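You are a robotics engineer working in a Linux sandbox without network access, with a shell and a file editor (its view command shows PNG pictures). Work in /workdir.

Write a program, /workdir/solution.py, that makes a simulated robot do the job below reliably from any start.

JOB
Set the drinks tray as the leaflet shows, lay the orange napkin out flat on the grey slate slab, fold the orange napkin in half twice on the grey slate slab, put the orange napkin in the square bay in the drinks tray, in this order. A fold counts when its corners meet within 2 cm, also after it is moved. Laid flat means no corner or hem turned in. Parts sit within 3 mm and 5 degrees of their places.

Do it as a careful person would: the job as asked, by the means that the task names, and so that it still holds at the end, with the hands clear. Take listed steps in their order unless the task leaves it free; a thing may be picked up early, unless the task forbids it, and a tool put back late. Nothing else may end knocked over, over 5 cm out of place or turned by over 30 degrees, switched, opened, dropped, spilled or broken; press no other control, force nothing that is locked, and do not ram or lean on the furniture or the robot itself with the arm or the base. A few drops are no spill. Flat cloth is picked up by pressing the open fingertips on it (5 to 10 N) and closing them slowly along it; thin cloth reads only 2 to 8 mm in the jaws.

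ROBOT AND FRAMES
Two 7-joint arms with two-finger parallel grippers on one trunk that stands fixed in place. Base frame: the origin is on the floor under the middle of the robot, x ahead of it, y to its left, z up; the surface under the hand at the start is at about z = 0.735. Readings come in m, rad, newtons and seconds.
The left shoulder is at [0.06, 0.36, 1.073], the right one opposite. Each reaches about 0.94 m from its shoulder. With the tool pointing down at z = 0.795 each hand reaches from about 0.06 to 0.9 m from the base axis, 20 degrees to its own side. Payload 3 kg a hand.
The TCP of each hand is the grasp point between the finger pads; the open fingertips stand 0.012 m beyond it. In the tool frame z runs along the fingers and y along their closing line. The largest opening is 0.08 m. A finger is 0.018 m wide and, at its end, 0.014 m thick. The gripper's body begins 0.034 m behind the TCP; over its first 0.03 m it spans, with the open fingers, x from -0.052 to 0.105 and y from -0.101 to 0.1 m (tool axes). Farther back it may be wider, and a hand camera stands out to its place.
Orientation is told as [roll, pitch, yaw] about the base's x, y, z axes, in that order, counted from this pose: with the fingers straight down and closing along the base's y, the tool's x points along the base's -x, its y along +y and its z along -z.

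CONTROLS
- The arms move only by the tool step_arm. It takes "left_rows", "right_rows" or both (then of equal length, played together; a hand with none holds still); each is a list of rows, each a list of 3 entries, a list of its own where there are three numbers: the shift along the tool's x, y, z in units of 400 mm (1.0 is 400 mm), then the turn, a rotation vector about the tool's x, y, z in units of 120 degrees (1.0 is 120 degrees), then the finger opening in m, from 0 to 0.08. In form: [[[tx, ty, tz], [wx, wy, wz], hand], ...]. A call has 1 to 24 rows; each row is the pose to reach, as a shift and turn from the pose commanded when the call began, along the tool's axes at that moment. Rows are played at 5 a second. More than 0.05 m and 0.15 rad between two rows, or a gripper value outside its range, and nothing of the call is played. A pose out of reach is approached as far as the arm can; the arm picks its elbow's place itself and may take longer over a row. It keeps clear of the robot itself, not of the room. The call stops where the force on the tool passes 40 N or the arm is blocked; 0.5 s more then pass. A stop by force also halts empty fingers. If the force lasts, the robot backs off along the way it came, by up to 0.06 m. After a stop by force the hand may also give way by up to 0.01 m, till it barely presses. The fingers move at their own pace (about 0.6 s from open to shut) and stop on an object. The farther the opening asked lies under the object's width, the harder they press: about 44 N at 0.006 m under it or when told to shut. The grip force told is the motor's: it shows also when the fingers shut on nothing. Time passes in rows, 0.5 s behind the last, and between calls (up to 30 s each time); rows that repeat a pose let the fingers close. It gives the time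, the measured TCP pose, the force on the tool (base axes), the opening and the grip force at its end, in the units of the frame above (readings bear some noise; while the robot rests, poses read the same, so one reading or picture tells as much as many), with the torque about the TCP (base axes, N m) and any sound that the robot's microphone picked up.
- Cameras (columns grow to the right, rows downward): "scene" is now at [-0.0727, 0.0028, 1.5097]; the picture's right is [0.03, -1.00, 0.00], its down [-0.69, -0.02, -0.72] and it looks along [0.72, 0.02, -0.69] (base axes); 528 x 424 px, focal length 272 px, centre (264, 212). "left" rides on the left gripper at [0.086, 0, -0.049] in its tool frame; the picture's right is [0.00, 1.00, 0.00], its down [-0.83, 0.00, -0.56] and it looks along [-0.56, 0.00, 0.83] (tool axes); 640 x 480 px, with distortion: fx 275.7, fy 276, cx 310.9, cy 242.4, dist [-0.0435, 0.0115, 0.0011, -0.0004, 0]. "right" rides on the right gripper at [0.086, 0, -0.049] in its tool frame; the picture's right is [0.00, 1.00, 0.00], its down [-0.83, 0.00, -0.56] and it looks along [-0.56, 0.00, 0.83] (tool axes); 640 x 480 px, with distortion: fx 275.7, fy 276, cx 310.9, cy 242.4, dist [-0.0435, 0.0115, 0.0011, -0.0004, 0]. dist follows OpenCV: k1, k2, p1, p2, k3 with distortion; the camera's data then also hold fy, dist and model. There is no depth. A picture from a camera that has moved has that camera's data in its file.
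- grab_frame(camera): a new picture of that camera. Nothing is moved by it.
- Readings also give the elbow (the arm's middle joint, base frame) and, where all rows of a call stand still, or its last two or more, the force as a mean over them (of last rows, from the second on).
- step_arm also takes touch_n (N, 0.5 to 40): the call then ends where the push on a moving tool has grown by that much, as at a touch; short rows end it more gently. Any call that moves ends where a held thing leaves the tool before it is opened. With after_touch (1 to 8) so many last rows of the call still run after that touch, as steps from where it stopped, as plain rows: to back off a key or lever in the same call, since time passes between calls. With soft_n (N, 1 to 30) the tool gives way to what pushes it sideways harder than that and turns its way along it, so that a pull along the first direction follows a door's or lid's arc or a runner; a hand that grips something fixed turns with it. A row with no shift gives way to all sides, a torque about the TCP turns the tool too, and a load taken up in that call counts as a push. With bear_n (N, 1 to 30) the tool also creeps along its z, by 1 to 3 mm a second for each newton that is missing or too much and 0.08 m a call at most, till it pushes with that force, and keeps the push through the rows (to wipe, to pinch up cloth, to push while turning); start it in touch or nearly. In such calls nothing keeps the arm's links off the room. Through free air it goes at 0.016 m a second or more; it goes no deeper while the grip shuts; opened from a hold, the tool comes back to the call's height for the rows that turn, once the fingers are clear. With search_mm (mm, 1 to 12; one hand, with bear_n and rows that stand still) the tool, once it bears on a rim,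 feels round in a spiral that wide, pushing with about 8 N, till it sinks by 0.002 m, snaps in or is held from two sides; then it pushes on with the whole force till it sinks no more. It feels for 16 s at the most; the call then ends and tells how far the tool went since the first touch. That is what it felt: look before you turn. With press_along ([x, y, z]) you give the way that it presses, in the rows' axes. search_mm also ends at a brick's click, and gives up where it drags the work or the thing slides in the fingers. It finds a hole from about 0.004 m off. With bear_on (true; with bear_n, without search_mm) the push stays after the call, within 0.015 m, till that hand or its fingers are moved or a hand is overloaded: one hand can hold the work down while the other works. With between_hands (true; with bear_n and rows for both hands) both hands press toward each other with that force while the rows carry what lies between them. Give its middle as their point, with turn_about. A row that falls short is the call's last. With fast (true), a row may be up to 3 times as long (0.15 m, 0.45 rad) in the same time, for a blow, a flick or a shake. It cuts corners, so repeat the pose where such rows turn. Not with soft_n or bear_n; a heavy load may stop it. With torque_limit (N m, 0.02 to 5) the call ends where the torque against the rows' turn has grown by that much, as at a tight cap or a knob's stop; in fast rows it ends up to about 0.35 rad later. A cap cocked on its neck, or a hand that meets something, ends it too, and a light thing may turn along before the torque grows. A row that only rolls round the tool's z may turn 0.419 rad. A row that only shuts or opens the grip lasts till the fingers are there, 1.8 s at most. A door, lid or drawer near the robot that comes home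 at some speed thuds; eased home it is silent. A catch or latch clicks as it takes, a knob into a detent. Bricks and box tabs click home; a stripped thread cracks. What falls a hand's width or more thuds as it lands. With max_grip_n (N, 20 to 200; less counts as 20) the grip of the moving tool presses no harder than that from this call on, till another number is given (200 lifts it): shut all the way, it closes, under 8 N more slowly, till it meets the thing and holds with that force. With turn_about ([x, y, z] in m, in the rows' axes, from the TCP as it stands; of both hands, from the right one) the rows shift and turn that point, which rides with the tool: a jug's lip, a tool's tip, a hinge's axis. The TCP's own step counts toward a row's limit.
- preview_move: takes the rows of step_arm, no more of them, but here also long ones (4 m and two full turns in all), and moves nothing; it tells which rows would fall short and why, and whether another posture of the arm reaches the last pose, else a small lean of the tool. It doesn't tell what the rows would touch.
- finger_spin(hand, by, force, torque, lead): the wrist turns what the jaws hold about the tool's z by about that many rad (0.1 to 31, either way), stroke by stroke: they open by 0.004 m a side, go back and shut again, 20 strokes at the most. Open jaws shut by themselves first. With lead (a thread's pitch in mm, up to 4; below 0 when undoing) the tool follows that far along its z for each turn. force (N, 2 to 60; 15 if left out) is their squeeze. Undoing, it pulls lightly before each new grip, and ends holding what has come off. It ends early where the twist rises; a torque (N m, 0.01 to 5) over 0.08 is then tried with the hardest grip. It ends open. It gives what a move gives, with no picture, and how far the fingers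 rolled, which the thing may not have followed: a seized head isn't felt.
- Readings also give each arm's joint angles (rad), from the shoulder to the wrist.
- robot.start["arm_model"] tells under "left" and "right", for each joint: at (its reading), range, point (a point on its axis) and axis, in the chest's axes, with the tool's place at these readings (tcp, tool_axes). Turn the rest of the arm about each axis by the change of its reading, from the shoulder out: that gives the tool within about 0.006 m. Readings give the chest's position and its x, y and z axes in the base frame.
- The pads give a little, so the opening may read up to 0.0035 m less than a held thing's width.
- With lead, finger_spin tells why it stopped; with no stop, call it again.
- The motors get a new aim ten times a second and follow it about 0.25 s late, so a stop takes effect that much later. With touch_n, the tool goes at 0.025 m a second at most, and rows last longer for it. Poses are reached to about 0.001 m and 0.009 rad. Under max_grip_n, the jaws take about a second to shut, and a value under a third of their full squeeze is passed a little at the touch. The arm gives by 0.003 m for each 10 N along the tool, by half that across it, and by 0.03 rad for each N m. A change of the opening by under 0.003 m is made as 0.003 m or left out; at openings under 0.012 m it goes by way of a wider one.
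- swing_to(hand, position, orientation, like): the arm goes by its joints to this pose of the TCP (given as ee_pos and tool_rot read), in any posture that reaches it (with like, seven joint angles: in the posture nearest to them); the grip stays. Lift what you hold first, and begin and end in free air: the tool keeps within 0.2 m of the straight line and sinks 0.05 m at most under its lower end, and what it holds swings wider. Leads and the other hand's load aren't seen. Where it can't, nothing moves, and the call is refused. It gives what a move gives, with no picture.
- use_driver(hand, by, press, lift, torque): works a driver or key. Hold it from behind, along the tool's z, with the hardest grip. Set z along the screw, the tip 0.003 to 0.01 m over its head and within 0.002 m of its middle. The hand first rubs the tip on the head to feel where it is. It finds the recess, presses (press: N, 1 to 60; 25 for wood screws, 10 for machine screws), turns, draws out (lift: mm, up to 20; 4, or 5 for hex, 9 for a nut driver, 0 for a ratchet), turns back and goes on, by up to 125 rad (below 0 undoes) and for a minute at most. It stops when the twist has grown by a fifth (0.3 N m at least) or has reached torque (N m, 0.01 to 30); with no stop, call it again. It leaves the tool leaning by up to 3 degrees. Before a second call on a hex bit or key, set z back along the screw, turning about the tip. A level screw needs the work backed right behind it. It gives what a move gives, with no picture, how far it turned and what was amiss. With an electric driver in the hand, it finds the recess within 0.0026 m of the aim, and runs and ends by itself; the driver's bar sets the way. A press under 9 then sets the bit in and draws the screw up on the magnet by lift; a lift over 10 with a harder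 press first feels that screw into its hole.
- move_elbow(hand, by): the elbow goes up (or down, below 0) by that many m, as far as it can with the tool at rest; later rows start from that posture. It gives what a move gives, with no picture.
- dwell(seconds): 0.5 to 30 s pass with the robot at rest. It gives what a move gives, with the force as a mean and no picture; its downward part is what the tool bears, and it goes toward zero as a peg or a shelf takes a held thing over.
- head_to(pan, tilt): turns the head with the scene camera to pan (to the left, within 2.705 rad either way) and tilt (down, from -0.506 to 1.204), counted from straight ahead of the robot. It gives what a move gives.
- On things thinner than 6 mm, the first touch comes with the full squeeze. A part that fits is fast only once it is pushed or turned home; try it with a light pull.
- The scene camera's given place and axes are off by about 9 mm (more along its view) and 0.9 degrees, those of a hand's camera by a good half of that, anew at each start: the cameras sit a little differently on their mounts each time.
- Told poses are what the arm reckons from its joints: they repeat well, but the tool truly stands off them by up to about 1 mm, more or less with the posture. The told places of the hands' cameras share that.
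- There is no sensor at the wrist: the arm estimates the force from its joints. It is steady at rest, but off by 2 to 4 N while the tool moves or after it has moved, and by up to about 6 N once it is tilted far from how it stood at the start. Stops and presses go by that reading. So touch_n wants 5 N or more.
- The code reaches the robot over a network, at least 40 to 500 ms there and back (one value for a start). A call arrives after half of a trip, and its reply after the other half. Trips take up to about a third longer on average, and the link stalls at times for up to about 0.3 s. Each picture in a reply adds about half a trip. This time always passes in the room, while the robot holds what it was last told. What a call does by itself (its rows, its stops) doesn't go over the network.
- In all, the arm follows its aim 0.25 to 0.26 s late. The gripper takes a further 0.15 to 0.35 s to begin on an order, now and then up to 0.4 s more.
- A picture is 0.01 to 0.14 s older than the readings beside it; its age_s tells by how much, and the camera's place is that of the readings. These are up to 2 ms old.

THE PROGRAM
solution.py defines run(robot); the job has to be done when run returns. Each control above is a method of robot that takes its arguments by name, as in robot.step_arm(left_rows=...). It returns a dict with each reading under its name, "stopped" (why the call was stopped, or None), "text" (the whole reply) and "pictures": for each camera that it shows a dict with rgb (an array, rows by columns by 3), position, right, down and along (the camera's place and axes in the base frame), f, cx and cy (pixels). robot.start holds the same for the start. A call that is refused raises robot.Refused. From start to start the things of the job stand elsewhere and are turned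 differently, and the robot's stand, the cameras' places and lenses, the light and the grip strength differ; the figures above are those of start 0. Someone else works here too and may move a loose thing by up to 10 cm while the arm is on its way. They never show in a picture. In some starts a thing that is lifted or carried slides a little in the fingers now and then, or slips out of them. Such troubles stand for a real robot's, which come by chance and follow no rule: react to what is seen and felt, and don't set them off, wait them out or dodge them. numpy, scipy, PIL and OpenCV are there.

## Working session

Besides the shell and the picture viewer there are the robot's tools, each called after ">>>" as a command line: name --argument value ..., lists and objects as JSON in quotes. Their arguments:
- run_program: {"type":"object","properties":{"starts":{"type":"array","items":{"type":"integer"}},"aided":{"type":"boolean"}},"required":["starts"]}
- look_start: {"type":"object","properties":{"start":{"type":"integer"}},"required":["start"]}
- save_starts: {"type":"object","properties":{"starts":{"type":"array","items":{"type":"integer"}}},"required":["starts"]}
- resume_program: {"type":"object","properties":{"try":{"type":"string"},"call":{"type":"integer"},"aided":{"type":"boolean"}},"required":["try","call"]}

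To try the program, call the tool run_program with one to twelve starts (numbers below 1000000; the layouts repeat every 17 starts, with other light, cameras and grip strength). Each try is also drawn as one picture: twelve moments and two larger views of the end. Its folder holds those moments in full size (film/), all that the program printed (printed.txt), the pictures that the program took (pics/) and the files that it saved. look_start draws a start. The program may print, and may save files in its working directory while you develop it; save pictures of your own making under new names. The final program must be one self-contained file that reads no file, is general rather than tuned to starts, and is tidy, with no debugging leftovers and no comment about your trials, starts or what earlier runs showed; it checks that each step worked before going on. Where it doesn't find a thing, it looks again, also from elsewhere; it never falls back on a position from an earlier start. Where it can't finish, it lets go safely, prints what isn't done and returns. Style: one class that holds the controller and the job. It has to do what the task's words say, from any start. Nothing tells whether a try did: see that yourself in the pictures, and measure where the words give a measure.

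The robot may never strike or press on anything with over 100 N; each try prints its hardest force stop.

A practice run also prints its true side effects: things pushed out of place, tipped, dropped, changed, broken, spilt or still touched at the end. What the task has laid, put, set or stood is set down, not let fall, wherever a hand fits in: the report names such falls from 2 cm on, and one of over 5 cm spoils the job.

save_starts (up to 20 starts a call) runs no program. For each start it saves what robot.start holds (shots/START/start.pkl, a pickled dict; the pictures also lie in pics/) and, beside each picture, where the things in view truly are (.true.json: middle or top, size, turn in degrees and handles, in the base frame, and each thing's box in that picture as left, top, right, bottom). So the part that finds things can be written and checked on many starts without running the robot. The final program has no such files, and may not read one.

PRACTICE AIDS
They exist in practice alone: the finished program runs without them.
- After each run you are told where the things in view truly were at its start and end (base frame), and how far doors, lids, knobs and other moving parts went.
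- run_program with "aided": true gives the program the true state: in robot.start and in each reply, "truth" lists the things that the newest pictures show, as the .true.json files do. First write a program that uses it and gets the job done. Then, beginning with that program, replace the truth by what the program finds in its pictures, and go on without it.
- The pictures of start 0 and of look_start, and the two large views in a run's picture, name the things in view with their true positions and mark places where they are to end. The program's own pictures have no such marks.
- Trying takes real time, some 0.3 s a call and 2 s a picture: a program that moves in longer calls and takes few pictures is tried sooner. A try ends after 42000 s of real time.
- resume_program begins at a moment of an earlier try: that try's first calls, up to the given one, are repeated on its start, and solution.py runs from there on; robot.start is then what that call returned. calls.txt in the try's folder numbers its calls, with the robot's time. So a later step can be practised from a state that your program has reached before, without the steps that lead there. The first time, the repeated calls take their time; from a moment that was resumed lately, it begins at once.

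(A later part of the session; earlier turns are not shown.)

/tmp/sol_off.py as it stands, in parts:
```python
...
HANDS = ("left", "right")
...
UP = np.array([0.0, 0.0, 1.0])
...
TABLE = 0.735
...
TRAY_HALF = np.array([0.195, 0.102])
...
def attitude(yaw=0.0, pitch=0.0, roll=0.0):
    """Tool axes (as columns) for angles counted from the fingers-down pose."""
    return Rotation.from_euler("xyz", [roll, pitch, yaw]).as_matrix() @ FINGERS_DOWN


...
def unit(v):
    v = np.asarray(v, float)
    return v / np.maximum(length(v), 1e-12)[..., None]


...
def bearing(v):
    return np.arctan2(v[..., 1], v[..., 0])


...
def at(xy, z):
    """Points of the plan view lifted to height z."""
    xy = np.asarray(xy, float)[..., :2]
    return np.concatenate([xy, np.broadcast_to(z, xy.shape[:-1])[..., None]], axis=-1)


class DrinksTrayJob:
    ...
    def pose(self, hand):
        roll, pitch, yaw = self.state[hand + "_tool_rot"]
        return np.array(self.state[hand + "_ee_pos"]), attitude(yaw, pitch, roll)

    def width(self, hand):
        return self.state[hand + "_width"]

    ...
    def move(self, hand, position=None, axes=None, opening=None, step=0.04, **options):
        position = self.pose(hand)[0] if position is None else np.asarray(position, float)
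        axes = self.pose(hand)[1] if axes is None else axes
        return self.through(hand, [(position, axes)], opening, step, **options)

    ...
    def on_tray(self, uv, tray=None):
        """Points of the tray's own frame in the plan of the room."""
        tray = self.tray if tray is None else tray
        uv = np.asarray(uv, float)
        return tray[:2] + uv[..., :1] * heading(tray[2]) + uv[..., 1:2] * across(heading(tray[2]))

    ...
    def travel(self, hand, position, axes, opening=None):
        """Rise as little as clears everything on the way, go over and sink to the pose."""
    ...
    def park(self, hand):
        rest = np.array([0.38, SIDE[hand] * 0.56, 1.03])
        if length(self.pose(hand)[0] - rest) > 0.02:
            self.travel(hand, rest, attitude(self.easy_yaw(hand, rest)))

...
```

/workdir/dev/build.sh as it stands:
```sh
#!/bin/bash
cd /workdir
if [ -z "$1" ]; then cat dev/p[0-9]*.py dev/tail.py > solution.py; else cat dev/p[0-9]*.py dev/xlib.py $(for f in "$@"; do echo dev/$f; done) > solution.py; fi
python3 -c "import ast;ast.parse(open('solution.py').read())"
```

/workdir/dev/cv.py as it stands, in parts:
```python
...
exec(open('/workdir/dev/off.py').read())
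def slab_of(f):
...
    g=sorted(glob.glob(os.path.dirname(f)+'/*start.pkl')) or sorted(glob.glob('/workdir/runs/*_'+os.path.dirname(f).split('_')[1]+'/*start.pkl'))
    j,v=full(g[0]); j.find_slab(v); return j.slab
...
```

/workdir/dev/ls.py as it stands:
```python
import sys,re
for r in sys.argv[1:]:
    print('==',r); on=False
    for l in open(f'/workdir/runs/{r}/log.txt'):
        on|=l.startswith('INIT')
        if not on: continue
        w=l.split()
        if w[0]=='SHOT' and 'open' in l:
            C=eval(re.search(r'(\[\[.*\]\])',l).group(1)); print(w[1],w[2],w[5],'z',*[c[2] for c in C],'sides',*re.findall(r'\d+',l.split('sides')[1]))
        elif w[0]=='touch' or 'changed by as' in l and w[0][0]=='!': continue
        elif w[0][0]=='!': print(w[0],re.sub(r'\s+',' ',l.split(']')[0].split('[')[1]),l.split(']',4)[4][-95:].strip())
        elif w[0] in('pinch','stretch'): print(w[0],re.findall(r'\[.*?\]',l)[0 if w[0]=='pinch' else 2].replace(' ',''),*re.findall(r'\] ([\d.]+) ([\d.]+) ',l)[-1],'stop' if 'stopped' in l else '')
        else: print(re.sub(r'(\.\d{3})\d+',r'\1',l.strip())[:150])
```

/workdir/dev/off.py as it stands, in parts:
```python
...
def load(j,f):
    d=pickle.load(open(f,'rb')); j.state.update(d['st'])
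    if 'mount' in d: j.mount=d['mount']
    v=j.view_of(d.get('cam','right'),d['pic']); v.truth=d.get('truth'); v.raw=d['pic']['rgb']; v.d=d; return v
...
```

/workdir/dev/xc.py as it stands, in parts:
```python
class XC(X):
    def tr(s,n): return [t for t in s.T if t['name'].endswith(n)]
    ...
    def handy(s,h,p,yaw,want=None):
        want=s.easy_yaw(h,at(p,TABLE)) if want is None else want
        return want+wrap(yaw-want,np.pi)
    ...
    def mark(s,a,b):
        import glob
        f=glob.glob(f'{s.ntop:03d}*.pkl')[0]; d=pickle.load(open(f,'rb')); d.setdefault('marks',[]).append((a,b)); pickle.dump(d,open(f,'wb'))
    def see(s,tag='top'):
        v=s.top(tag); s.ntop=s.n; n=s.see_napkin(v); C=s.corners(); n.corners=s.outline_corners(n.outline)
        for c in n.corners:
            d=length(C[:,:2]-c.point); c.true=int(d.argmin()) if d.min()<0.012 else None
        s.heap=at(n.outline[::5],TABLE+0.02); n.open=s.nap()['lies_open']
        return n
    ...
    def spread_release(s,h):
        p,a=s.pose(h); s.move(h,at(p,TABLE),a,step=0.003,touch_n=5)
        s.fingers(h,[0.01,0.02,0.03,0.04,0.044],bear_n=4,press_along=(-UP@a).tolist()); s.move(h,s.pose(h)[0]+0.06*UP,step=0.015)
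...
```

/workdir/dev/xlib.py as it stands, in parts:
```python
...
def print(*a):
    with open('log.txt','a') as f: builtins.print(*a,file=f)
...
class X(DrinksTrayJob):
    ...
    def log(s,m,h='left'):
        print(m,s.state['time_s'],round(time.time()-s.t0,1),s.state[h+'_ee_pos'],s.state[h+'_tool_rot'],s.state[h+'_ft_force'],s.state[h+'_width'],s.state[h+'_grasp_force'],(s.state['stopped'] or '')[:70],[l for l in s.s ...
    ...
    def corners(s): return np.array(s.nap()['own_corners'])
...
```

```bash
cd /workdir
cat >> dev/xc.py <<'E'
    @classmethod
    def resume(cls,robot,run,n):
        import glob
        d=pickle.load(open(glob.glob(f'/workdir/runs/{run}/{n:03d}*.pkl')[0],'rb')); st=dict(d['st']); st.update({k:v for k,v in robot.start.items() if k!='pictures'})
        s=cls(SimpleNamespace(start=st)); s.robot=robot; s.mount=d['mount']; s.white=d['white']; s.tray=d['tray']; s.parts=d['parts']
        s.opening={h:0.0 if s.width(h)<0.012 else min(0.08,s.width(h)) for h in HANDS}
        s.T=d['truth']; s.sc=np.array(s.tr('slab')[0]['top'][:2]); s.slab=s.sc+np.array([[-.178,-.165],[.178,.165]])
        s.end=max(s.on_tray(TRAY_HALF*np.array([[1,1],[1,-1],[-1,1],[-1,-1]]))[:,1].max()+0.02,s.sc[1]-0.167); s.mid=np.array([s.sc[0],(s.end+s.sc[1]+0.167)/2]); print('INIT',s.mid)
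        return s
    def drag(s,h,a,b,yaw=None,force=4,w=0.0,step=0.01,turn=0):
        yaw=s.handy(h,a,bearing(b-a)+1.57,-0.4) if yaw is None else yaw; R=attitude(yaw); s.mark(a,b)
        s.travel(h,at(a,TABLE+0.06),R,w); s.move(h,at(a,TABLE+0.025),R,step=0.015); s.move(h,at(a,TABLE),R,step=0.004,touch_n=5); z=s.pose(h)[0][2]
        s.move(h,at(b,z),attitude(yaw+turn),step=step,bear_n=force); s.log('drag',h); s.move(h,s.pose(h)[0]+0.05*UP,step=0.015)
E
sed -i 's|^def slab_of(f):|def slab_of(f):\n    T=[t for t in pickle.load(open(f,"rb"))["truth"] or [] if "slab" in t["name"]]\n    if T: return np.array(T[0]["top"][:2])+np.array([[-.178,-.165],[.178,.165]])|; s|/0.0576|/0.0676|' dev/cv.py
cat > dev/x8.py <<'E'
def run(robot):
    s=XC.resume(robot,'012_start1',19); h='left'
    s.spread_release('right'); s.park('right'); n=s.see()
    for i,d in ((2,(0.05,0.0)),(1,(0.06,0.01)),(3,(0,0.03)),(0,(-0.015,-0.015))):
        C=s.corners()[:,:2]; a=C[i]+0.022*unit(n.centre-C[i])
        s.drag(h,a,a+d); n=s.see()
E
dev/build.sh xc.py x8.py; grep -n grab_frame runs/012_start1/calls.txt | sed -n 19p
```

```text
78:78 195.0 s grab_frame
```

>>> resume_program --try "012_start1" --call 78 --aided true

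```text
start 1: the program ran to its end; ended at 283 s after 35 calls; force stops 0; side effects: none; picture: runs/013_start1/film.png
truly, at the start (base frame, m): walnut drinks tray middle [0.784, -0.059, 0.746], turned -89.0 degrees; walnut wine decanter middle [0.973, -0.33, 0.799], turned -107.0 degrees; amber glass stopper middle [0.834, -0.371, 0.754], turned -84.0 degrees; green liqueur glass middle [0.594, 0.109, 0.762], turned 97.0 degrees; green liqueur glass middle [0.589, 0.049, 0.762], turned -99.0 degrees; green liqueur glass middle [0.61, -0.146, 0.762], turned -162.0 degrees; green liqueur glass middle [0.573, -0.317, 0.762], turned 8.0 degrees; green liqueur glass middle [0.806, -0.31, 0.762], turned 171.0 degrees; green liqueur glass middle [0.562, -0.227, 0.762], turned -165.0 degrees; yellow olive pot middle [0.56, -0.058, 0.759], turned 144.0 degrees; yellow pot lid middle [0.657, -0.32, 0.75], turned -22.0 degrees; orange napkin middle [0.666, 0.261, 0.752], its own corners [[0.658, 0.32, 0.736], [0.726, 0.219, 0.736], [0.704, 0.271, 0.776], [0.581, 0.305, 0.735]], 28% lying open; grey slate slab top [0.72, 0.313, 0.735], turned 0.0 degrees; square bay in the drinks tray top [0.782, 0.036, 0.743], turned -89.0 degrees; wooden stopper ring middle [0.834, -0.371, 0.743], turned -84.0 degrees; brass acorn cap middle [0.785, 0.515, 0.747], turned -90.0 degrees
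truly, at the end (base frame, m): walnut drinks tray middle [0.779, -0.062, 0.746], turned -90.0 degrees; walnut wine decanter middle [0.973, -0.33, 0.799], turned -107.0 degrees; amber glass stopper middle [0.834, -0.371, 0.754], turned -84.0 degrees; green liqueur glass middle [0.843, -0.169, 0.77], turned 131.0 degrees; green liqueur glass middle [0.589, 0.049, 0.762], turned -99.0 degrees; green liqueur glass middle [0.61, -0.146, 0.762], turned -162.0 degrees; green liqueur glass middle [0.573, -0.317, 0.762], turned 8.0 degrees; green liqueur glass middle [0.806, -0.31, 0.762], turned 171.0 degrees; green liqueur glass middle [0.562, -0.227, 0.762], turned -165.0 degrees; yellow olive pot middle [0.56, -0.058, 0.759], turned 144.0 degrees; yellow pot lid middle [0.657, -0.32, 0.75], turned -22.0 degrees; orange napkin middle [0.705, 0.352, 0.737], its own corners [[0.561, 0.236, 0.736], [0.818, 0.209, 0.736], [0.851, 0.47, 0.737], [0.613, 0.422, 0.736]], 93% lying open; grey slate slab top [0.72, 0.313, 0.735], turned 0.0 degrees; square bay in the drinks tray top [0.78, 0.033, 0.743], turned -90.0 degrees; brass acorn cap middle [0.785, 0.515, 0.747], turned -90.0 degrees; brass acorn cap middle [0.84, 0.515, 0.747], turned -90.0 degrees
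```

```bash
cd /workdir && ls dev runs && wc -l dev/*.py && python3 dev/ls.py 013_start1; python3 dev/cv.py 5 0.7 runs/013_start1/*top.pkl
```

```text
dev:
ba.pkl
base0.py
build.sh
cal.pkl
cv.py
lc.sh
lg.sh
ls.py
mont.py
off.py
p0_head.py
p1_motion.py
p2_camera.py
p3_trayvision.py
p4_partvision.py
p5_plan.py
p6_tray.py
p7_clothvision.py
t_ba.py
t_cal.py
t_det.py
t_prof.py
x1.py
x2.py
x3.py
x4.py
x5.py
x6.py
x7.py
x8.py
xc.py
xlib.py

runs:
002_start1
003_start0
004_start0
005_start0
005_start1
005_start3
005_start4
006_start0
006_start1
006_start10
006_start12
006_start13
006_start19
006_start24
006_start28
006_start3
006_start5
006_start6
006_start9
007_start0
007_start1
007_start9
008_start12
008_start14
008_start2
008_start5
008_start7
008_start9
009_start0
009_start11
009_start3
009_start8
010_start0
010_start10
010_start13
010_start6
011_start0
011_start12
011_start13
012_start0
012_start1
012_start10
012_start12
012_start9
013_start1
    30 dev/base0.py
    23 dev/cv.py
    13 dev/ls.py
    16 dev/mont.py
    52 dev/off.py
   144 dev/p0_head.py
    77 dev/p1_motion.py
   100 dev/p2_camera.py
   102 dev/p3_trayvision.py
   238 dev/p4_partvision.py
   121 dev/p5_plan.py
   315 dev/p6_tray.py
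    55 dev/p7_clothvision.py
    49 dev/t_ba.py
    19 dev/t_cal.py
    10 dev/t_det.py
    52 dev/t_prof.py
    19 dev/x1.py
    11 dev/x2.py
     7 dev/x3.py
    18 dev/x4.py
    27 dev/x5.py
    15 dev/x6.py
    31 dev/x7.py
     6 dev/x8.py
   122 dev/xc.py
    68 dev/xlib.py
  1740 total
== 013_start1
INIT [0.72  0.317]
1 top 0.79 z 6 1 9 6 sides 183 223 248 259
drag 221.3 343.0 [0.829, 0.440, 0.748] [0.002, -0.002, -1.569] [-0.4, 0.3, 3.2] 0.0 20.8  []
2 top 0.93 z 4 1 2 1 sides 191 247 265 243
drag 241.9 362.9 [0.829, 0.226, 0.748] [0.0, 0.0, -1.4] [-0.2, 0.6, 4.0] 0.0 28.2  []
3 top 0.93 z 3 1 2 1 sides 191 253 266 243
drag 259.9 379.7 [0.639, 0.419, 0.748] [0.0, -0.002, 0.0] [0.6, -0.8, 3.5] 0.0 27.1  []
4 top 0.91 z 4 1 2 1 sides 190 245 262 244
drag 276.7 397.9 [0.581, 0.246, 0.748] [0.004, 0.002, -0.784] [1.1, 0.6, 4.1] 0.0 29.5  []
5 top 0.93 z 1 1 2 1 sides 193 258 263 243
```

```bash
cd /workdir && cat dev/p0_head.py dev/p1_motion.py dev/p2_camera.py
```

```text
"""Set the drinks tray, then spread the napkin on the slab, fold it twice and put it in the tray's bay."""

import itertools
from types import SimpleNamespace

import cv2
import numpy as np
from scipy import ndimage
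from scipy.optimize import least_squares
from scipy.spatial.transform import Rotation

HANDS = ("left", "right")
SIDE = {"left": 1.0, "right": -1.0}
OTHER = {"left": "right", "right": "left"}
UP = np.array([0.0, 0.0, 1.0])
FINGERS_DOWN = np.diag([-1.0, 1.0, -1.0])
TABLE = 0.735

# Sections of a finger: z, half width, inner and outer face counted from the pad.
FINGER = ((0.012, 0.009, 0.0, 0.014), (-0.008, 0.009, 0.0, 0.016), (-0.009, 0.009, 0.005, 0.016),
          (-0.022, 0.011, 0.011, 0.026), (-0.04, 0.011, 0.009, 0.027))
# The hand as boxes (low and high corner) and drums (radius, from z, to z) in the tool frame.
HAND_BOXES = np.array([[(-19, -104, -122), (19, 104, -34)], [(-26, -65, -110), (26, 65, -58)], [(-32, 0, -157), (32, 90, -115)],
                       [(-53, -17, -82), (-26, 17, -43)], [(72, -24, -88), (116, 24, -44)], [(26, -10, -100), (80, 10, -68)]]) / 1000
HAND_DRUMS = ((0.033, -0.11, -0.08), (0.044, -0.29, -0.107))
WRIST_BACK, WRIST_ASIDE, ARM_LENGTH = 0.207, 0.088, 0.719
EYE, GAZE = np.array([0.086, 0.0, -0.049]), np.array([-0.56, 0.0, 0.83])

# The tray in its own frame: u runs from the bay to the glasses, v to the left of that.
TRAY_HALF = np.array([0.195, 0.102])
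TRAY_TOP, TRAY_FLOOR = TABLE + 0.022, TABLE + 0.009
BAY_MIDDLE, BAY_HALF = np.array([-0.095, 0.0]), np.array([0.092, 0.094])
SEATS = {"decanter": [(0.036, 0.046)], "pot": [(0.036, -0.05)],
         "glass": [(u, v) for u in (0.106, 0.162) for v in (0.064, 0.0, -0.064)]}
SEAT_RADIUS = {"decanter": 0.0288, "pot": 0.0288, "glass": 0.0176}
LEAFLET_WIDTH = 0.42

# The parts are round: (radius, height) from the foot up.
PROFILES = {kind: np.array(profile) / 1000 for kind, profile in {
    "decanter": [(26.5, 0), (28, 2.7), (28, 75), (12.9, 100), (12.2, 121), (14.3, 122.6), (14.9, 128)],
    "stopper": [(6.1, 0), (7.5, 3.2), (7.8, 15), (10, 15.2), (14.8, 18.2), (14.7, 30.7), (8.7, 37.3)],
    "pot": [(24.7, 0), (27.9, 3.2), (27.9, 46.6), (27.1, 48.2)],
    "lid": [(20.5, 0), (22.5, 5.8), (27.6, 6.1), (28.2, 10.6), (7.7, 15.6), (9, 27.5), (5.7, 31.2)],
    "glass": [(16.8, 0), (18.8, 54.2)],
    "ring": [(19, 0), (19, 16)]}.items()}
# Shapes whose outlines show within those of the parts.
INSIDES = {kind: np.array(profile) / 1000 for kind, profile in {
    "decanter": [(24.2, 6.5), (25.3, 73.5), (18.7, 84)],
    "pot": [(23.3, 48.2), (23.3, 48.4)],
    "lid": [(7.7, 15.6), (9, 27.5), (5.7, 31.2)],
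    "glass": [(15.5, 11.4), (17, 53.8)]}.items()}
# What to look for round each part's axis: colour, height, inner and outer radius, weight.
MARKS = {
    "pot": [("yellow", 0.047, 0.0235, 0.028, 0.7), ("dark", 0.047, 0, 0.02, 0.5), ("dark", 0.047, 0.024, 0.028, -0.5), ("yellow", 0.047, 0.034, 0.04, -0.5)],
    "lid": [("yellow", 0.01, 0.012, 0.026, 0.8), ("green", 0.027, 0, 0.006, 0.4), ("green", 0.027, 0.012, 0.017, -0.8), ("yellow", 0.01, 0.033, 0.04, -0.8)],
    "glass": [("green", 0.008, 0, 0.014, 0.6), ("green", 0.045, 0, 0.016, 0.6), ("green", 0.025, 0.025, 0.032, -1.0)],
    "decanter": [("wine", 0.012, 0, 0.023, 0.6), ("wine", 0.07, 0, 0.023, 0.6), ("wine", 0.04, 0.038, 0.05, -1.2)],
    "stopper": [("amber", 0.026, 0, 0.013, 1.2), ("amber", 0.026, 0.019, 0.027, -1.2)],
    "ring": [("walnut", 0.012, 0.008, 0.018, 1.2), ("walnut", 0.012, 0.024, 0.032, -1.5)]}
# What shows of each part however it lies: a colour, and the height and radius of a ball full of it.
BLOBS = {"pot": ("yellow", 0.022, 0.022), "lid": ("yellow", 0.008, 0.018), "glass": ("green", 0.027, 0.015),
         "decanter": ("wine", 0.043, 0.024), "stopper": ("amber", 0.024, 0.011)}
# The ways a fallen part may point: tilt from upright and step between headings, in degrees.
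TUMBLES = ((0, 360), (22, 40), (45, 24), (68, 15), (90, 6), (112, 20), (137, 24), (179, 360))
# Freedoms of a fit are rows of a shift of the part's foot and a change of its axis.
SLIDING, FLOATING = np.eye(6)[:2], np.eye(6)[:3]
COUNTS = {"pot": 1, "lid": 1, "glass": 6, "decanter": 1, "stopper": 1, "ring": 1}
# How high over its foot the fingertips take each part, and how wide it is there.
GRIPS = {"decanter": (0.098, 0.027), "stopper": (0.0185, 0.029), "pot": (0.033, 0.056), "lid": (0.0175, 0.017), "glass": (0.035, 0.037)}
# The part that each closure sits in, and how deep.
CLOSES = {"stopper": ("decanter", 0.015), "lid": ("pot", 0.006)}
# Where each hand looks from in a survey: x, y counted from the tray, z, yaw, pitch.
TOURS = {"left": ((0.66, 0.16, 0.98, 0.0, 0.15), (0.68, -0.01, 0.95, 0.0, 0.15), (0.74, 0.16, 0.98, -1.57, 0.1),
                  (0.73, 0.06, 0.94, -3.14, 0.45), (0.6, 0.1, 0.94, -3.14, 0.45)),
         "right": ((0.66, -0.02, 0.98, 0.0, 0.15), (0.64, -0.28, 0.98, 0.0, 0.15), (0.74, -0.18, 0.98, 1.57, 0.1),
                   (0.73, -0.04, 0.94, 3.14, 0.45), (0.59, -0.27, 0.95, 3.14, 0.45), (0.79, -0.3, 0.96, 3.14, 0.5))}
# Close looks at the empty tray, which pin down how each camera sits on its hand.
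CLOSE_LOOKS = {"left": ((0.72, 0.08, 0.835, -1.4, 0.0), (0.75, 0.04, 0.835, -0.3, -0.15)),
               "right": ((0.74, -0.06, 0.835, 1.4, 0.0), (0.75, -0.02, 0.835, 0.3, -0.15))}
PITCHES, YAWS = np.radians(np.arange(-140, 141, 2.5)), np.radians(np.arange(-180, 180, 7.5))


class Unfinished(Exception):
    """A step of the job could not be done."""


def attitude(yaw=0.0, pitch=0.0, roll=0.0):
    """Tool axes (as columns) for angles counted from the fingers-down pose."""
    return Rotation.from_euler("xyz", [roll, pitch, yaw]).as_matrix() @ FINGERS_DOWN


def turn_between(a, b):
    return Rotation.from_matrix(a.T @ b).as_rotvec()


def turned(axes, rotvec):
    return axes @ rotation(rotvec)


def swing(a, b):
    """The shortest rotation vector that takes direction a to direction b."""
    normal = np.cross(a, b)
    return unit(normal) * np.arctan2(length(normal), np.sum(a * b, axis=-1))[..., None]


def rotation(rotvec):
    return Rotation.from_rotvec(rotvec).as_matrix()


def length(v):
    return np.linalg.norm(v, axis=-1)


def unit(v):
    v = np.asarray(v, float)
    return v / np.maximum(length(v), 1e-12)[..., None]


def heading(angle):
    return np.stack([np.cos(angle), np.sin(angle)], axis=-1)


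def bearing(v):
    return np.arctan2(v[..., 1], v[..., 0])


def across(v):
    return np.stack([-v[..., 1], v[..., 0]], axis=-1)


def wrap(angle, period=2 * np.pi):
    return (angle + period / 2) % period - period / 2


def ramp(value, low, high):
    return np.clip((value - low) / (high - low), 0.0, 1.0)


def at(xy, z):
    """Points of the plan view lifted to height z."""
    xy = np.asarray(xy, float)[..., :2]
    return np.concatenate([xy, np.broadcast_to(z, xy.shape[:-1])[..., None]], axis=-1)


class DrinksTrayJob:
    def __init__(self, robot):
        self.robot = robot
        self.state = dict(robot.start)
        self.opening = {hand: 0.08 for hand in HANDS}
        chest = np.array(self.state["chest position"])
        self.shoulder = {hand: chest + self.state["arm_model"][hand]["point"][0] for hand in HANDS}
        self.mount = {camera: np.zeros(6) for camera in (*HANDS, "scene")}
        self.white = {camera: np.array([210.0, 203.0, 183.0]) for camera in self.mount}
        self.tray = None
        self.parts = []
        self.held = {hand: None for hand in HANDS}
        self.leaflet = self.heap = np.zeros((0, 3))

    # ------------------------------------------------------------------ motion

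    def pose(self, hand):
        roll, pitch, yaw = self.state[hand + "_tool_rot"]
        return np.array(self.state[hand + "_ee_pos"]), attitude(yaw, pitch, roll)

    def width(self, hand):
        return self.state[hand + "_width"]

    def play(self, paths, **options):
        """Run equally long lists of (position, axes, opening), one a hand; gives the reason of a stop."""
        while any(paths.values()):
            lead = max(self.rows_needed(self.pose(hand), path[0], 0.048, 0.145) for hand, path in paths.items())
            paths = {hand: self.line(self.pose(hand), path[0], lead, path[0][2]) + path[1:] for hand, path in paths.items()}
            rows = {}
            for hand, path in paths.items():
                origin, axes = self.pose(hand)
                self.opening[hand] = path[:24][-1][2]
                rows[hand + "_rows"] = [[((p - origin) @ axes / 0.4).tolist(), (turn_between(axes, r) / np.radians(120)).tolist(), float(w)]
                                        for p, r, w in path[:24]]
            self.state.update(self.robot.step_arm(**rows, **options))
            if self.state["stopped"]:
                return self.state["stopped"]
            paths = {hand: path[24:] for hand, path in paths.items()}
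        return None

    @staticmethod
    def rows_needed(start, end, step, turn=0.13):
        return max(1, int(np.ceil(max(length(end[0] - start[0]) / step, length(turn_between(start[1], end[1])) / turn))))

    @staticmethod
    def line(start, end, count, opening):
        rotvec = turn_between(start[1], end[1])
        return [(start[0] + (end[0] - start[0]) * s, turned(start[1], rotvec * s), opening)
                for s in np.arange(1, count + 1) / count]

    def through(self, hand, poses, opening=None, step=0.04, **options):
        """Move one hand along straight lines through the poses."""
        opening = self.opening[hand] if opening is None else opening
        path, last = [], self.pose(hand)
        for pose in poses:
            path += self.line(last, pose, self.rows_needed(last, pose, step), opening)
            last = pose
        return self.play({hand: path}, **options)

    def move(self, hand, position=None, axes=None, opening=None, step=0.04, **options):
        position = self.pose(hand)[0] if position is None else np.asarray(position, float)
        axes = self.pose(hand)[1] if axes is None else axes
        return self.through(hand, [(position, axes)], opening, step, **options)

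    def together(self, routes, step=0.04, **options):
        """Move both hands in time with each other through as many poses each."""
        paths, last = {hand: [] for hand in routes}, {hand: self.pose(hand) for hand in routes}
        for poses in zip(*routes.values()):
            count = max(self.rows_needed(last[hand], pose, step) for hand, pose in zip(routes, poses))
            for hand, pose in zip(routes, poses):
                paths[hand] += self.line(last[hand], pose, count, self.opening[hand])
                last[hand] = pose
        return self.play(paths, **options)

    def fingers(self, hand, openings, **options):
        return self.play({hand: [(*self.pose(hand), w) for w in openings]}, **options)

    # ----------------------------------------------------------------- cameras

    def look(self, camera):
        return self.view_of(camera, self.robot.grab_frame(camera=camera)["pictures"][camera])

    def view_of(self, camera, picture):
        rgb = cv2.GaussianBlur(np.asarray(picture["rgb"], np.float32), (0, 0), 0.6)
        view = SimpleNamespace(
            camera=camera, rgb=rgb, origin=np.array(picture["position"], float),
            axes=Rotation.from_matrix(np.column_stack([picture[k] for k in ("right", "down", "along")])).as_matrix(),
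            focal=np.array([picture["f"], picture.get("fy", picture["f"])]),
            centre=np.array([picture["cx"], picture["cy"]]), dist=np.array(picture.get("dist", np.zeros(5)), float),
            free=np.ones(rgb.shape[:2], np.uint8))
        if camera in HANDS:
            view.tool, view.gap = self.pose(camera), self.width(camera)
            self.mask_fingers(view)
        return view

    def mask_fingers(self, view):
        """Mark the pixels that the camera's own hand covers."""
        position, axes = view.tool
        view.free[:] = 1
        for side in (-1, 1):
            for low, high in zip(FINGER[:-1], FINGER[1:]):
                corners = np.array([(x * half, side * (view.gap / 2 + y), z) for z, half, inner, outer in (low, high)
                                    for x in (-1, 1) for y in (inner, outer)])
                self.paint(view, view.free, position + corners @ axes.T, 0)
        palm = np.array([(x, y, -0.037) for x in (-0.02, 0.02) for y in np.linspace(-0.04, 0.04, 5)])
        view.free[max(0, int(self.project(view, position + palm @ axes.T)[:, 1].min())):] = 0
        margin = 4 if self.mount[view.camera].any() else 22
        view.free = cv2.erode(view.free, cv2.getStructuringElement(cv2.MORPH_ELLIPSE, (2 * margin + 1,) * 2))

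    def paint(self, view, canvas, points, value):
        cv2.fillConvexPoly(canvas, cv2.convexHull(np.round(self.project(view, points)).astype(np.int32)), value)

    def frame(self, view):
        """The camera's place and axes with the error of its mount taken out."""
        mount = self.mount[view.camera]
        return view.origin + view.axes @ mount[:3], turned(view.axes, mount[3:])

    def project(self, view, points):
        origin, axes = self.frame(view)
        local = (points - origin) @ axes
        depth = np.maximum(local[..., 2], 0.005)
        x, y = local[..., 0] / depth, local[..., 1] / depth
        k1, k2, p1, p2, k3 = view.dist[:5]
        r2 = np.minimum(x * x + y * y, 3.0)
        gain = 1 + r2 * (k1 + r2 * (k2 + r2 * k3)) + np.clip(2 * (p1 * y + p2 * x), -0.02, 0.02)
        return np.stack([x * gain + p2 * r2, y * gain + p1 * r2], axis=-1) * view.focal + view.centre

    def rays(self, view, pixels):
        matrix = np.array([[view.focal[0], 0, view.centre[0]], [0, view.focal[1], view.centre[1]], [0, 0, 1]])
        flat = cv2.undistortPoints(np.asarray(pixels, float).reshape(-1, 1, 2), matrix, view.dist)
        return unit(at(flat.reshape(np.shape(pixels)), 1.0) @ self.frame(view)[1].T)

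    @staticmethod
    def sample(image, pixels):
        flat = np.asarray(pixels, np.float32).reshape(-1, 2)
        padded = np.resize(flat, (-(-max(len(flat), 1) // 512), 512, 2))
        values = cv2.remap(image, padded, None, cv2.INTER_LINEAR, borderMode=cv2.BORDER_REPLICATE)
        return values.reshape(-1, *image.shape[2:])[:len(flat)].reshape(pixels.shape[:-1] + image.shape[2:])

    def in_sight(self, view, pixels, free=None):
        size = np.array(view.rgb.shape[1::-1])
        return np.all((pixels > 2) & (pixels < size - 3), axis=-1) & (self.sample(view.free if free is None else free, pixels) > 0)

    @staticmethod
    def grid(low, high, pitch):
        return np.stack(np.meshgrid(*(np.arange(a, b, pitch) for a, b in zip(low, high)), indexing="ij"), axis=-1)

    def plan_view(self, view, points):
        """The colours at these points of the room, and which of them the view shows."""
        pixels = self.project(view, points)
        return self.sample(view.rgb, pixels), self.in_sight(view, pixels)

    def tones(self, view, rgb=None):
        """Redness, yellowness and lightness, each as a logarithm and counted from the bay's lining."""
        tone = np.log(((view.rgb if rgb is None else rgb) + 14.0) / (self.white[view.camera] + 14.0).astype(np.float32))
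        return tone[..., 0] - tone[..., 1], tone[..., 1] - tone[..., 2], np.maximum(tone[..., 0], tone[..., 1])

    def edge_strength(self, view, pixels, normals, offsets, rising=False):
        """How sharply the colour changes along each normal; where rising is set, only getting brighter counts."""
        probes = pixels[:, None] + offsets[:, None] * normals[:, None]
        profile = sum(self.sample(view.rgb, probes + k * across(normals)[:, None]) for k in (-1, 0, 1)) / 3
        slope = 2 * ndimage.gaussian_filter1d(profile, 1.1, axis=1, order=1, mode="nearest")
        return np.where(np.reshape(rising, (-1, 1)), np.maximum(slope.sum(-1), 0) / 3 ** 0.5, length(slope))

    def find_edges(self, view, pixels, normals, reach, rising=False, free=None):
        """Where the picture's edges cross these normals, and how clear they are (0 to 1)."""
        offsets = np.arange(-reach - 2, reach + 2.01, 0.5)
        strength = self.edge_strength(view, pixels, normals, offsets, rising)[:, 3:-3]
        middle, offsets = strength[:, 1:-1], offsets[4:-4]
        peaks = (middle >= strength[:, :-2]) & (middle > strength[:, 2:])
        best = np.argmax(peaks * middle * np.exp(-0.5 * (offsets / reach) ** 2), axis=1)
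        rows = np.arange(len(best))
        before, peak, after = (strength[rows, best + k] for k in range(3))
        shift = offsets[best] + np.clip(0.25 * (after - before) / np.maximum(2 * peak - before - after, 1e-6), -0.5, 0.5)
        seen = np.all([self.in_sight(view, pixels + k * (reach + 1) * normals, free) for k in (-1, 0, 1)], axis=0)
        return pixels + shift[:, None] * normals, seen * peaks[rows, best] * ramp(peak, 3.0, 17.0)
```

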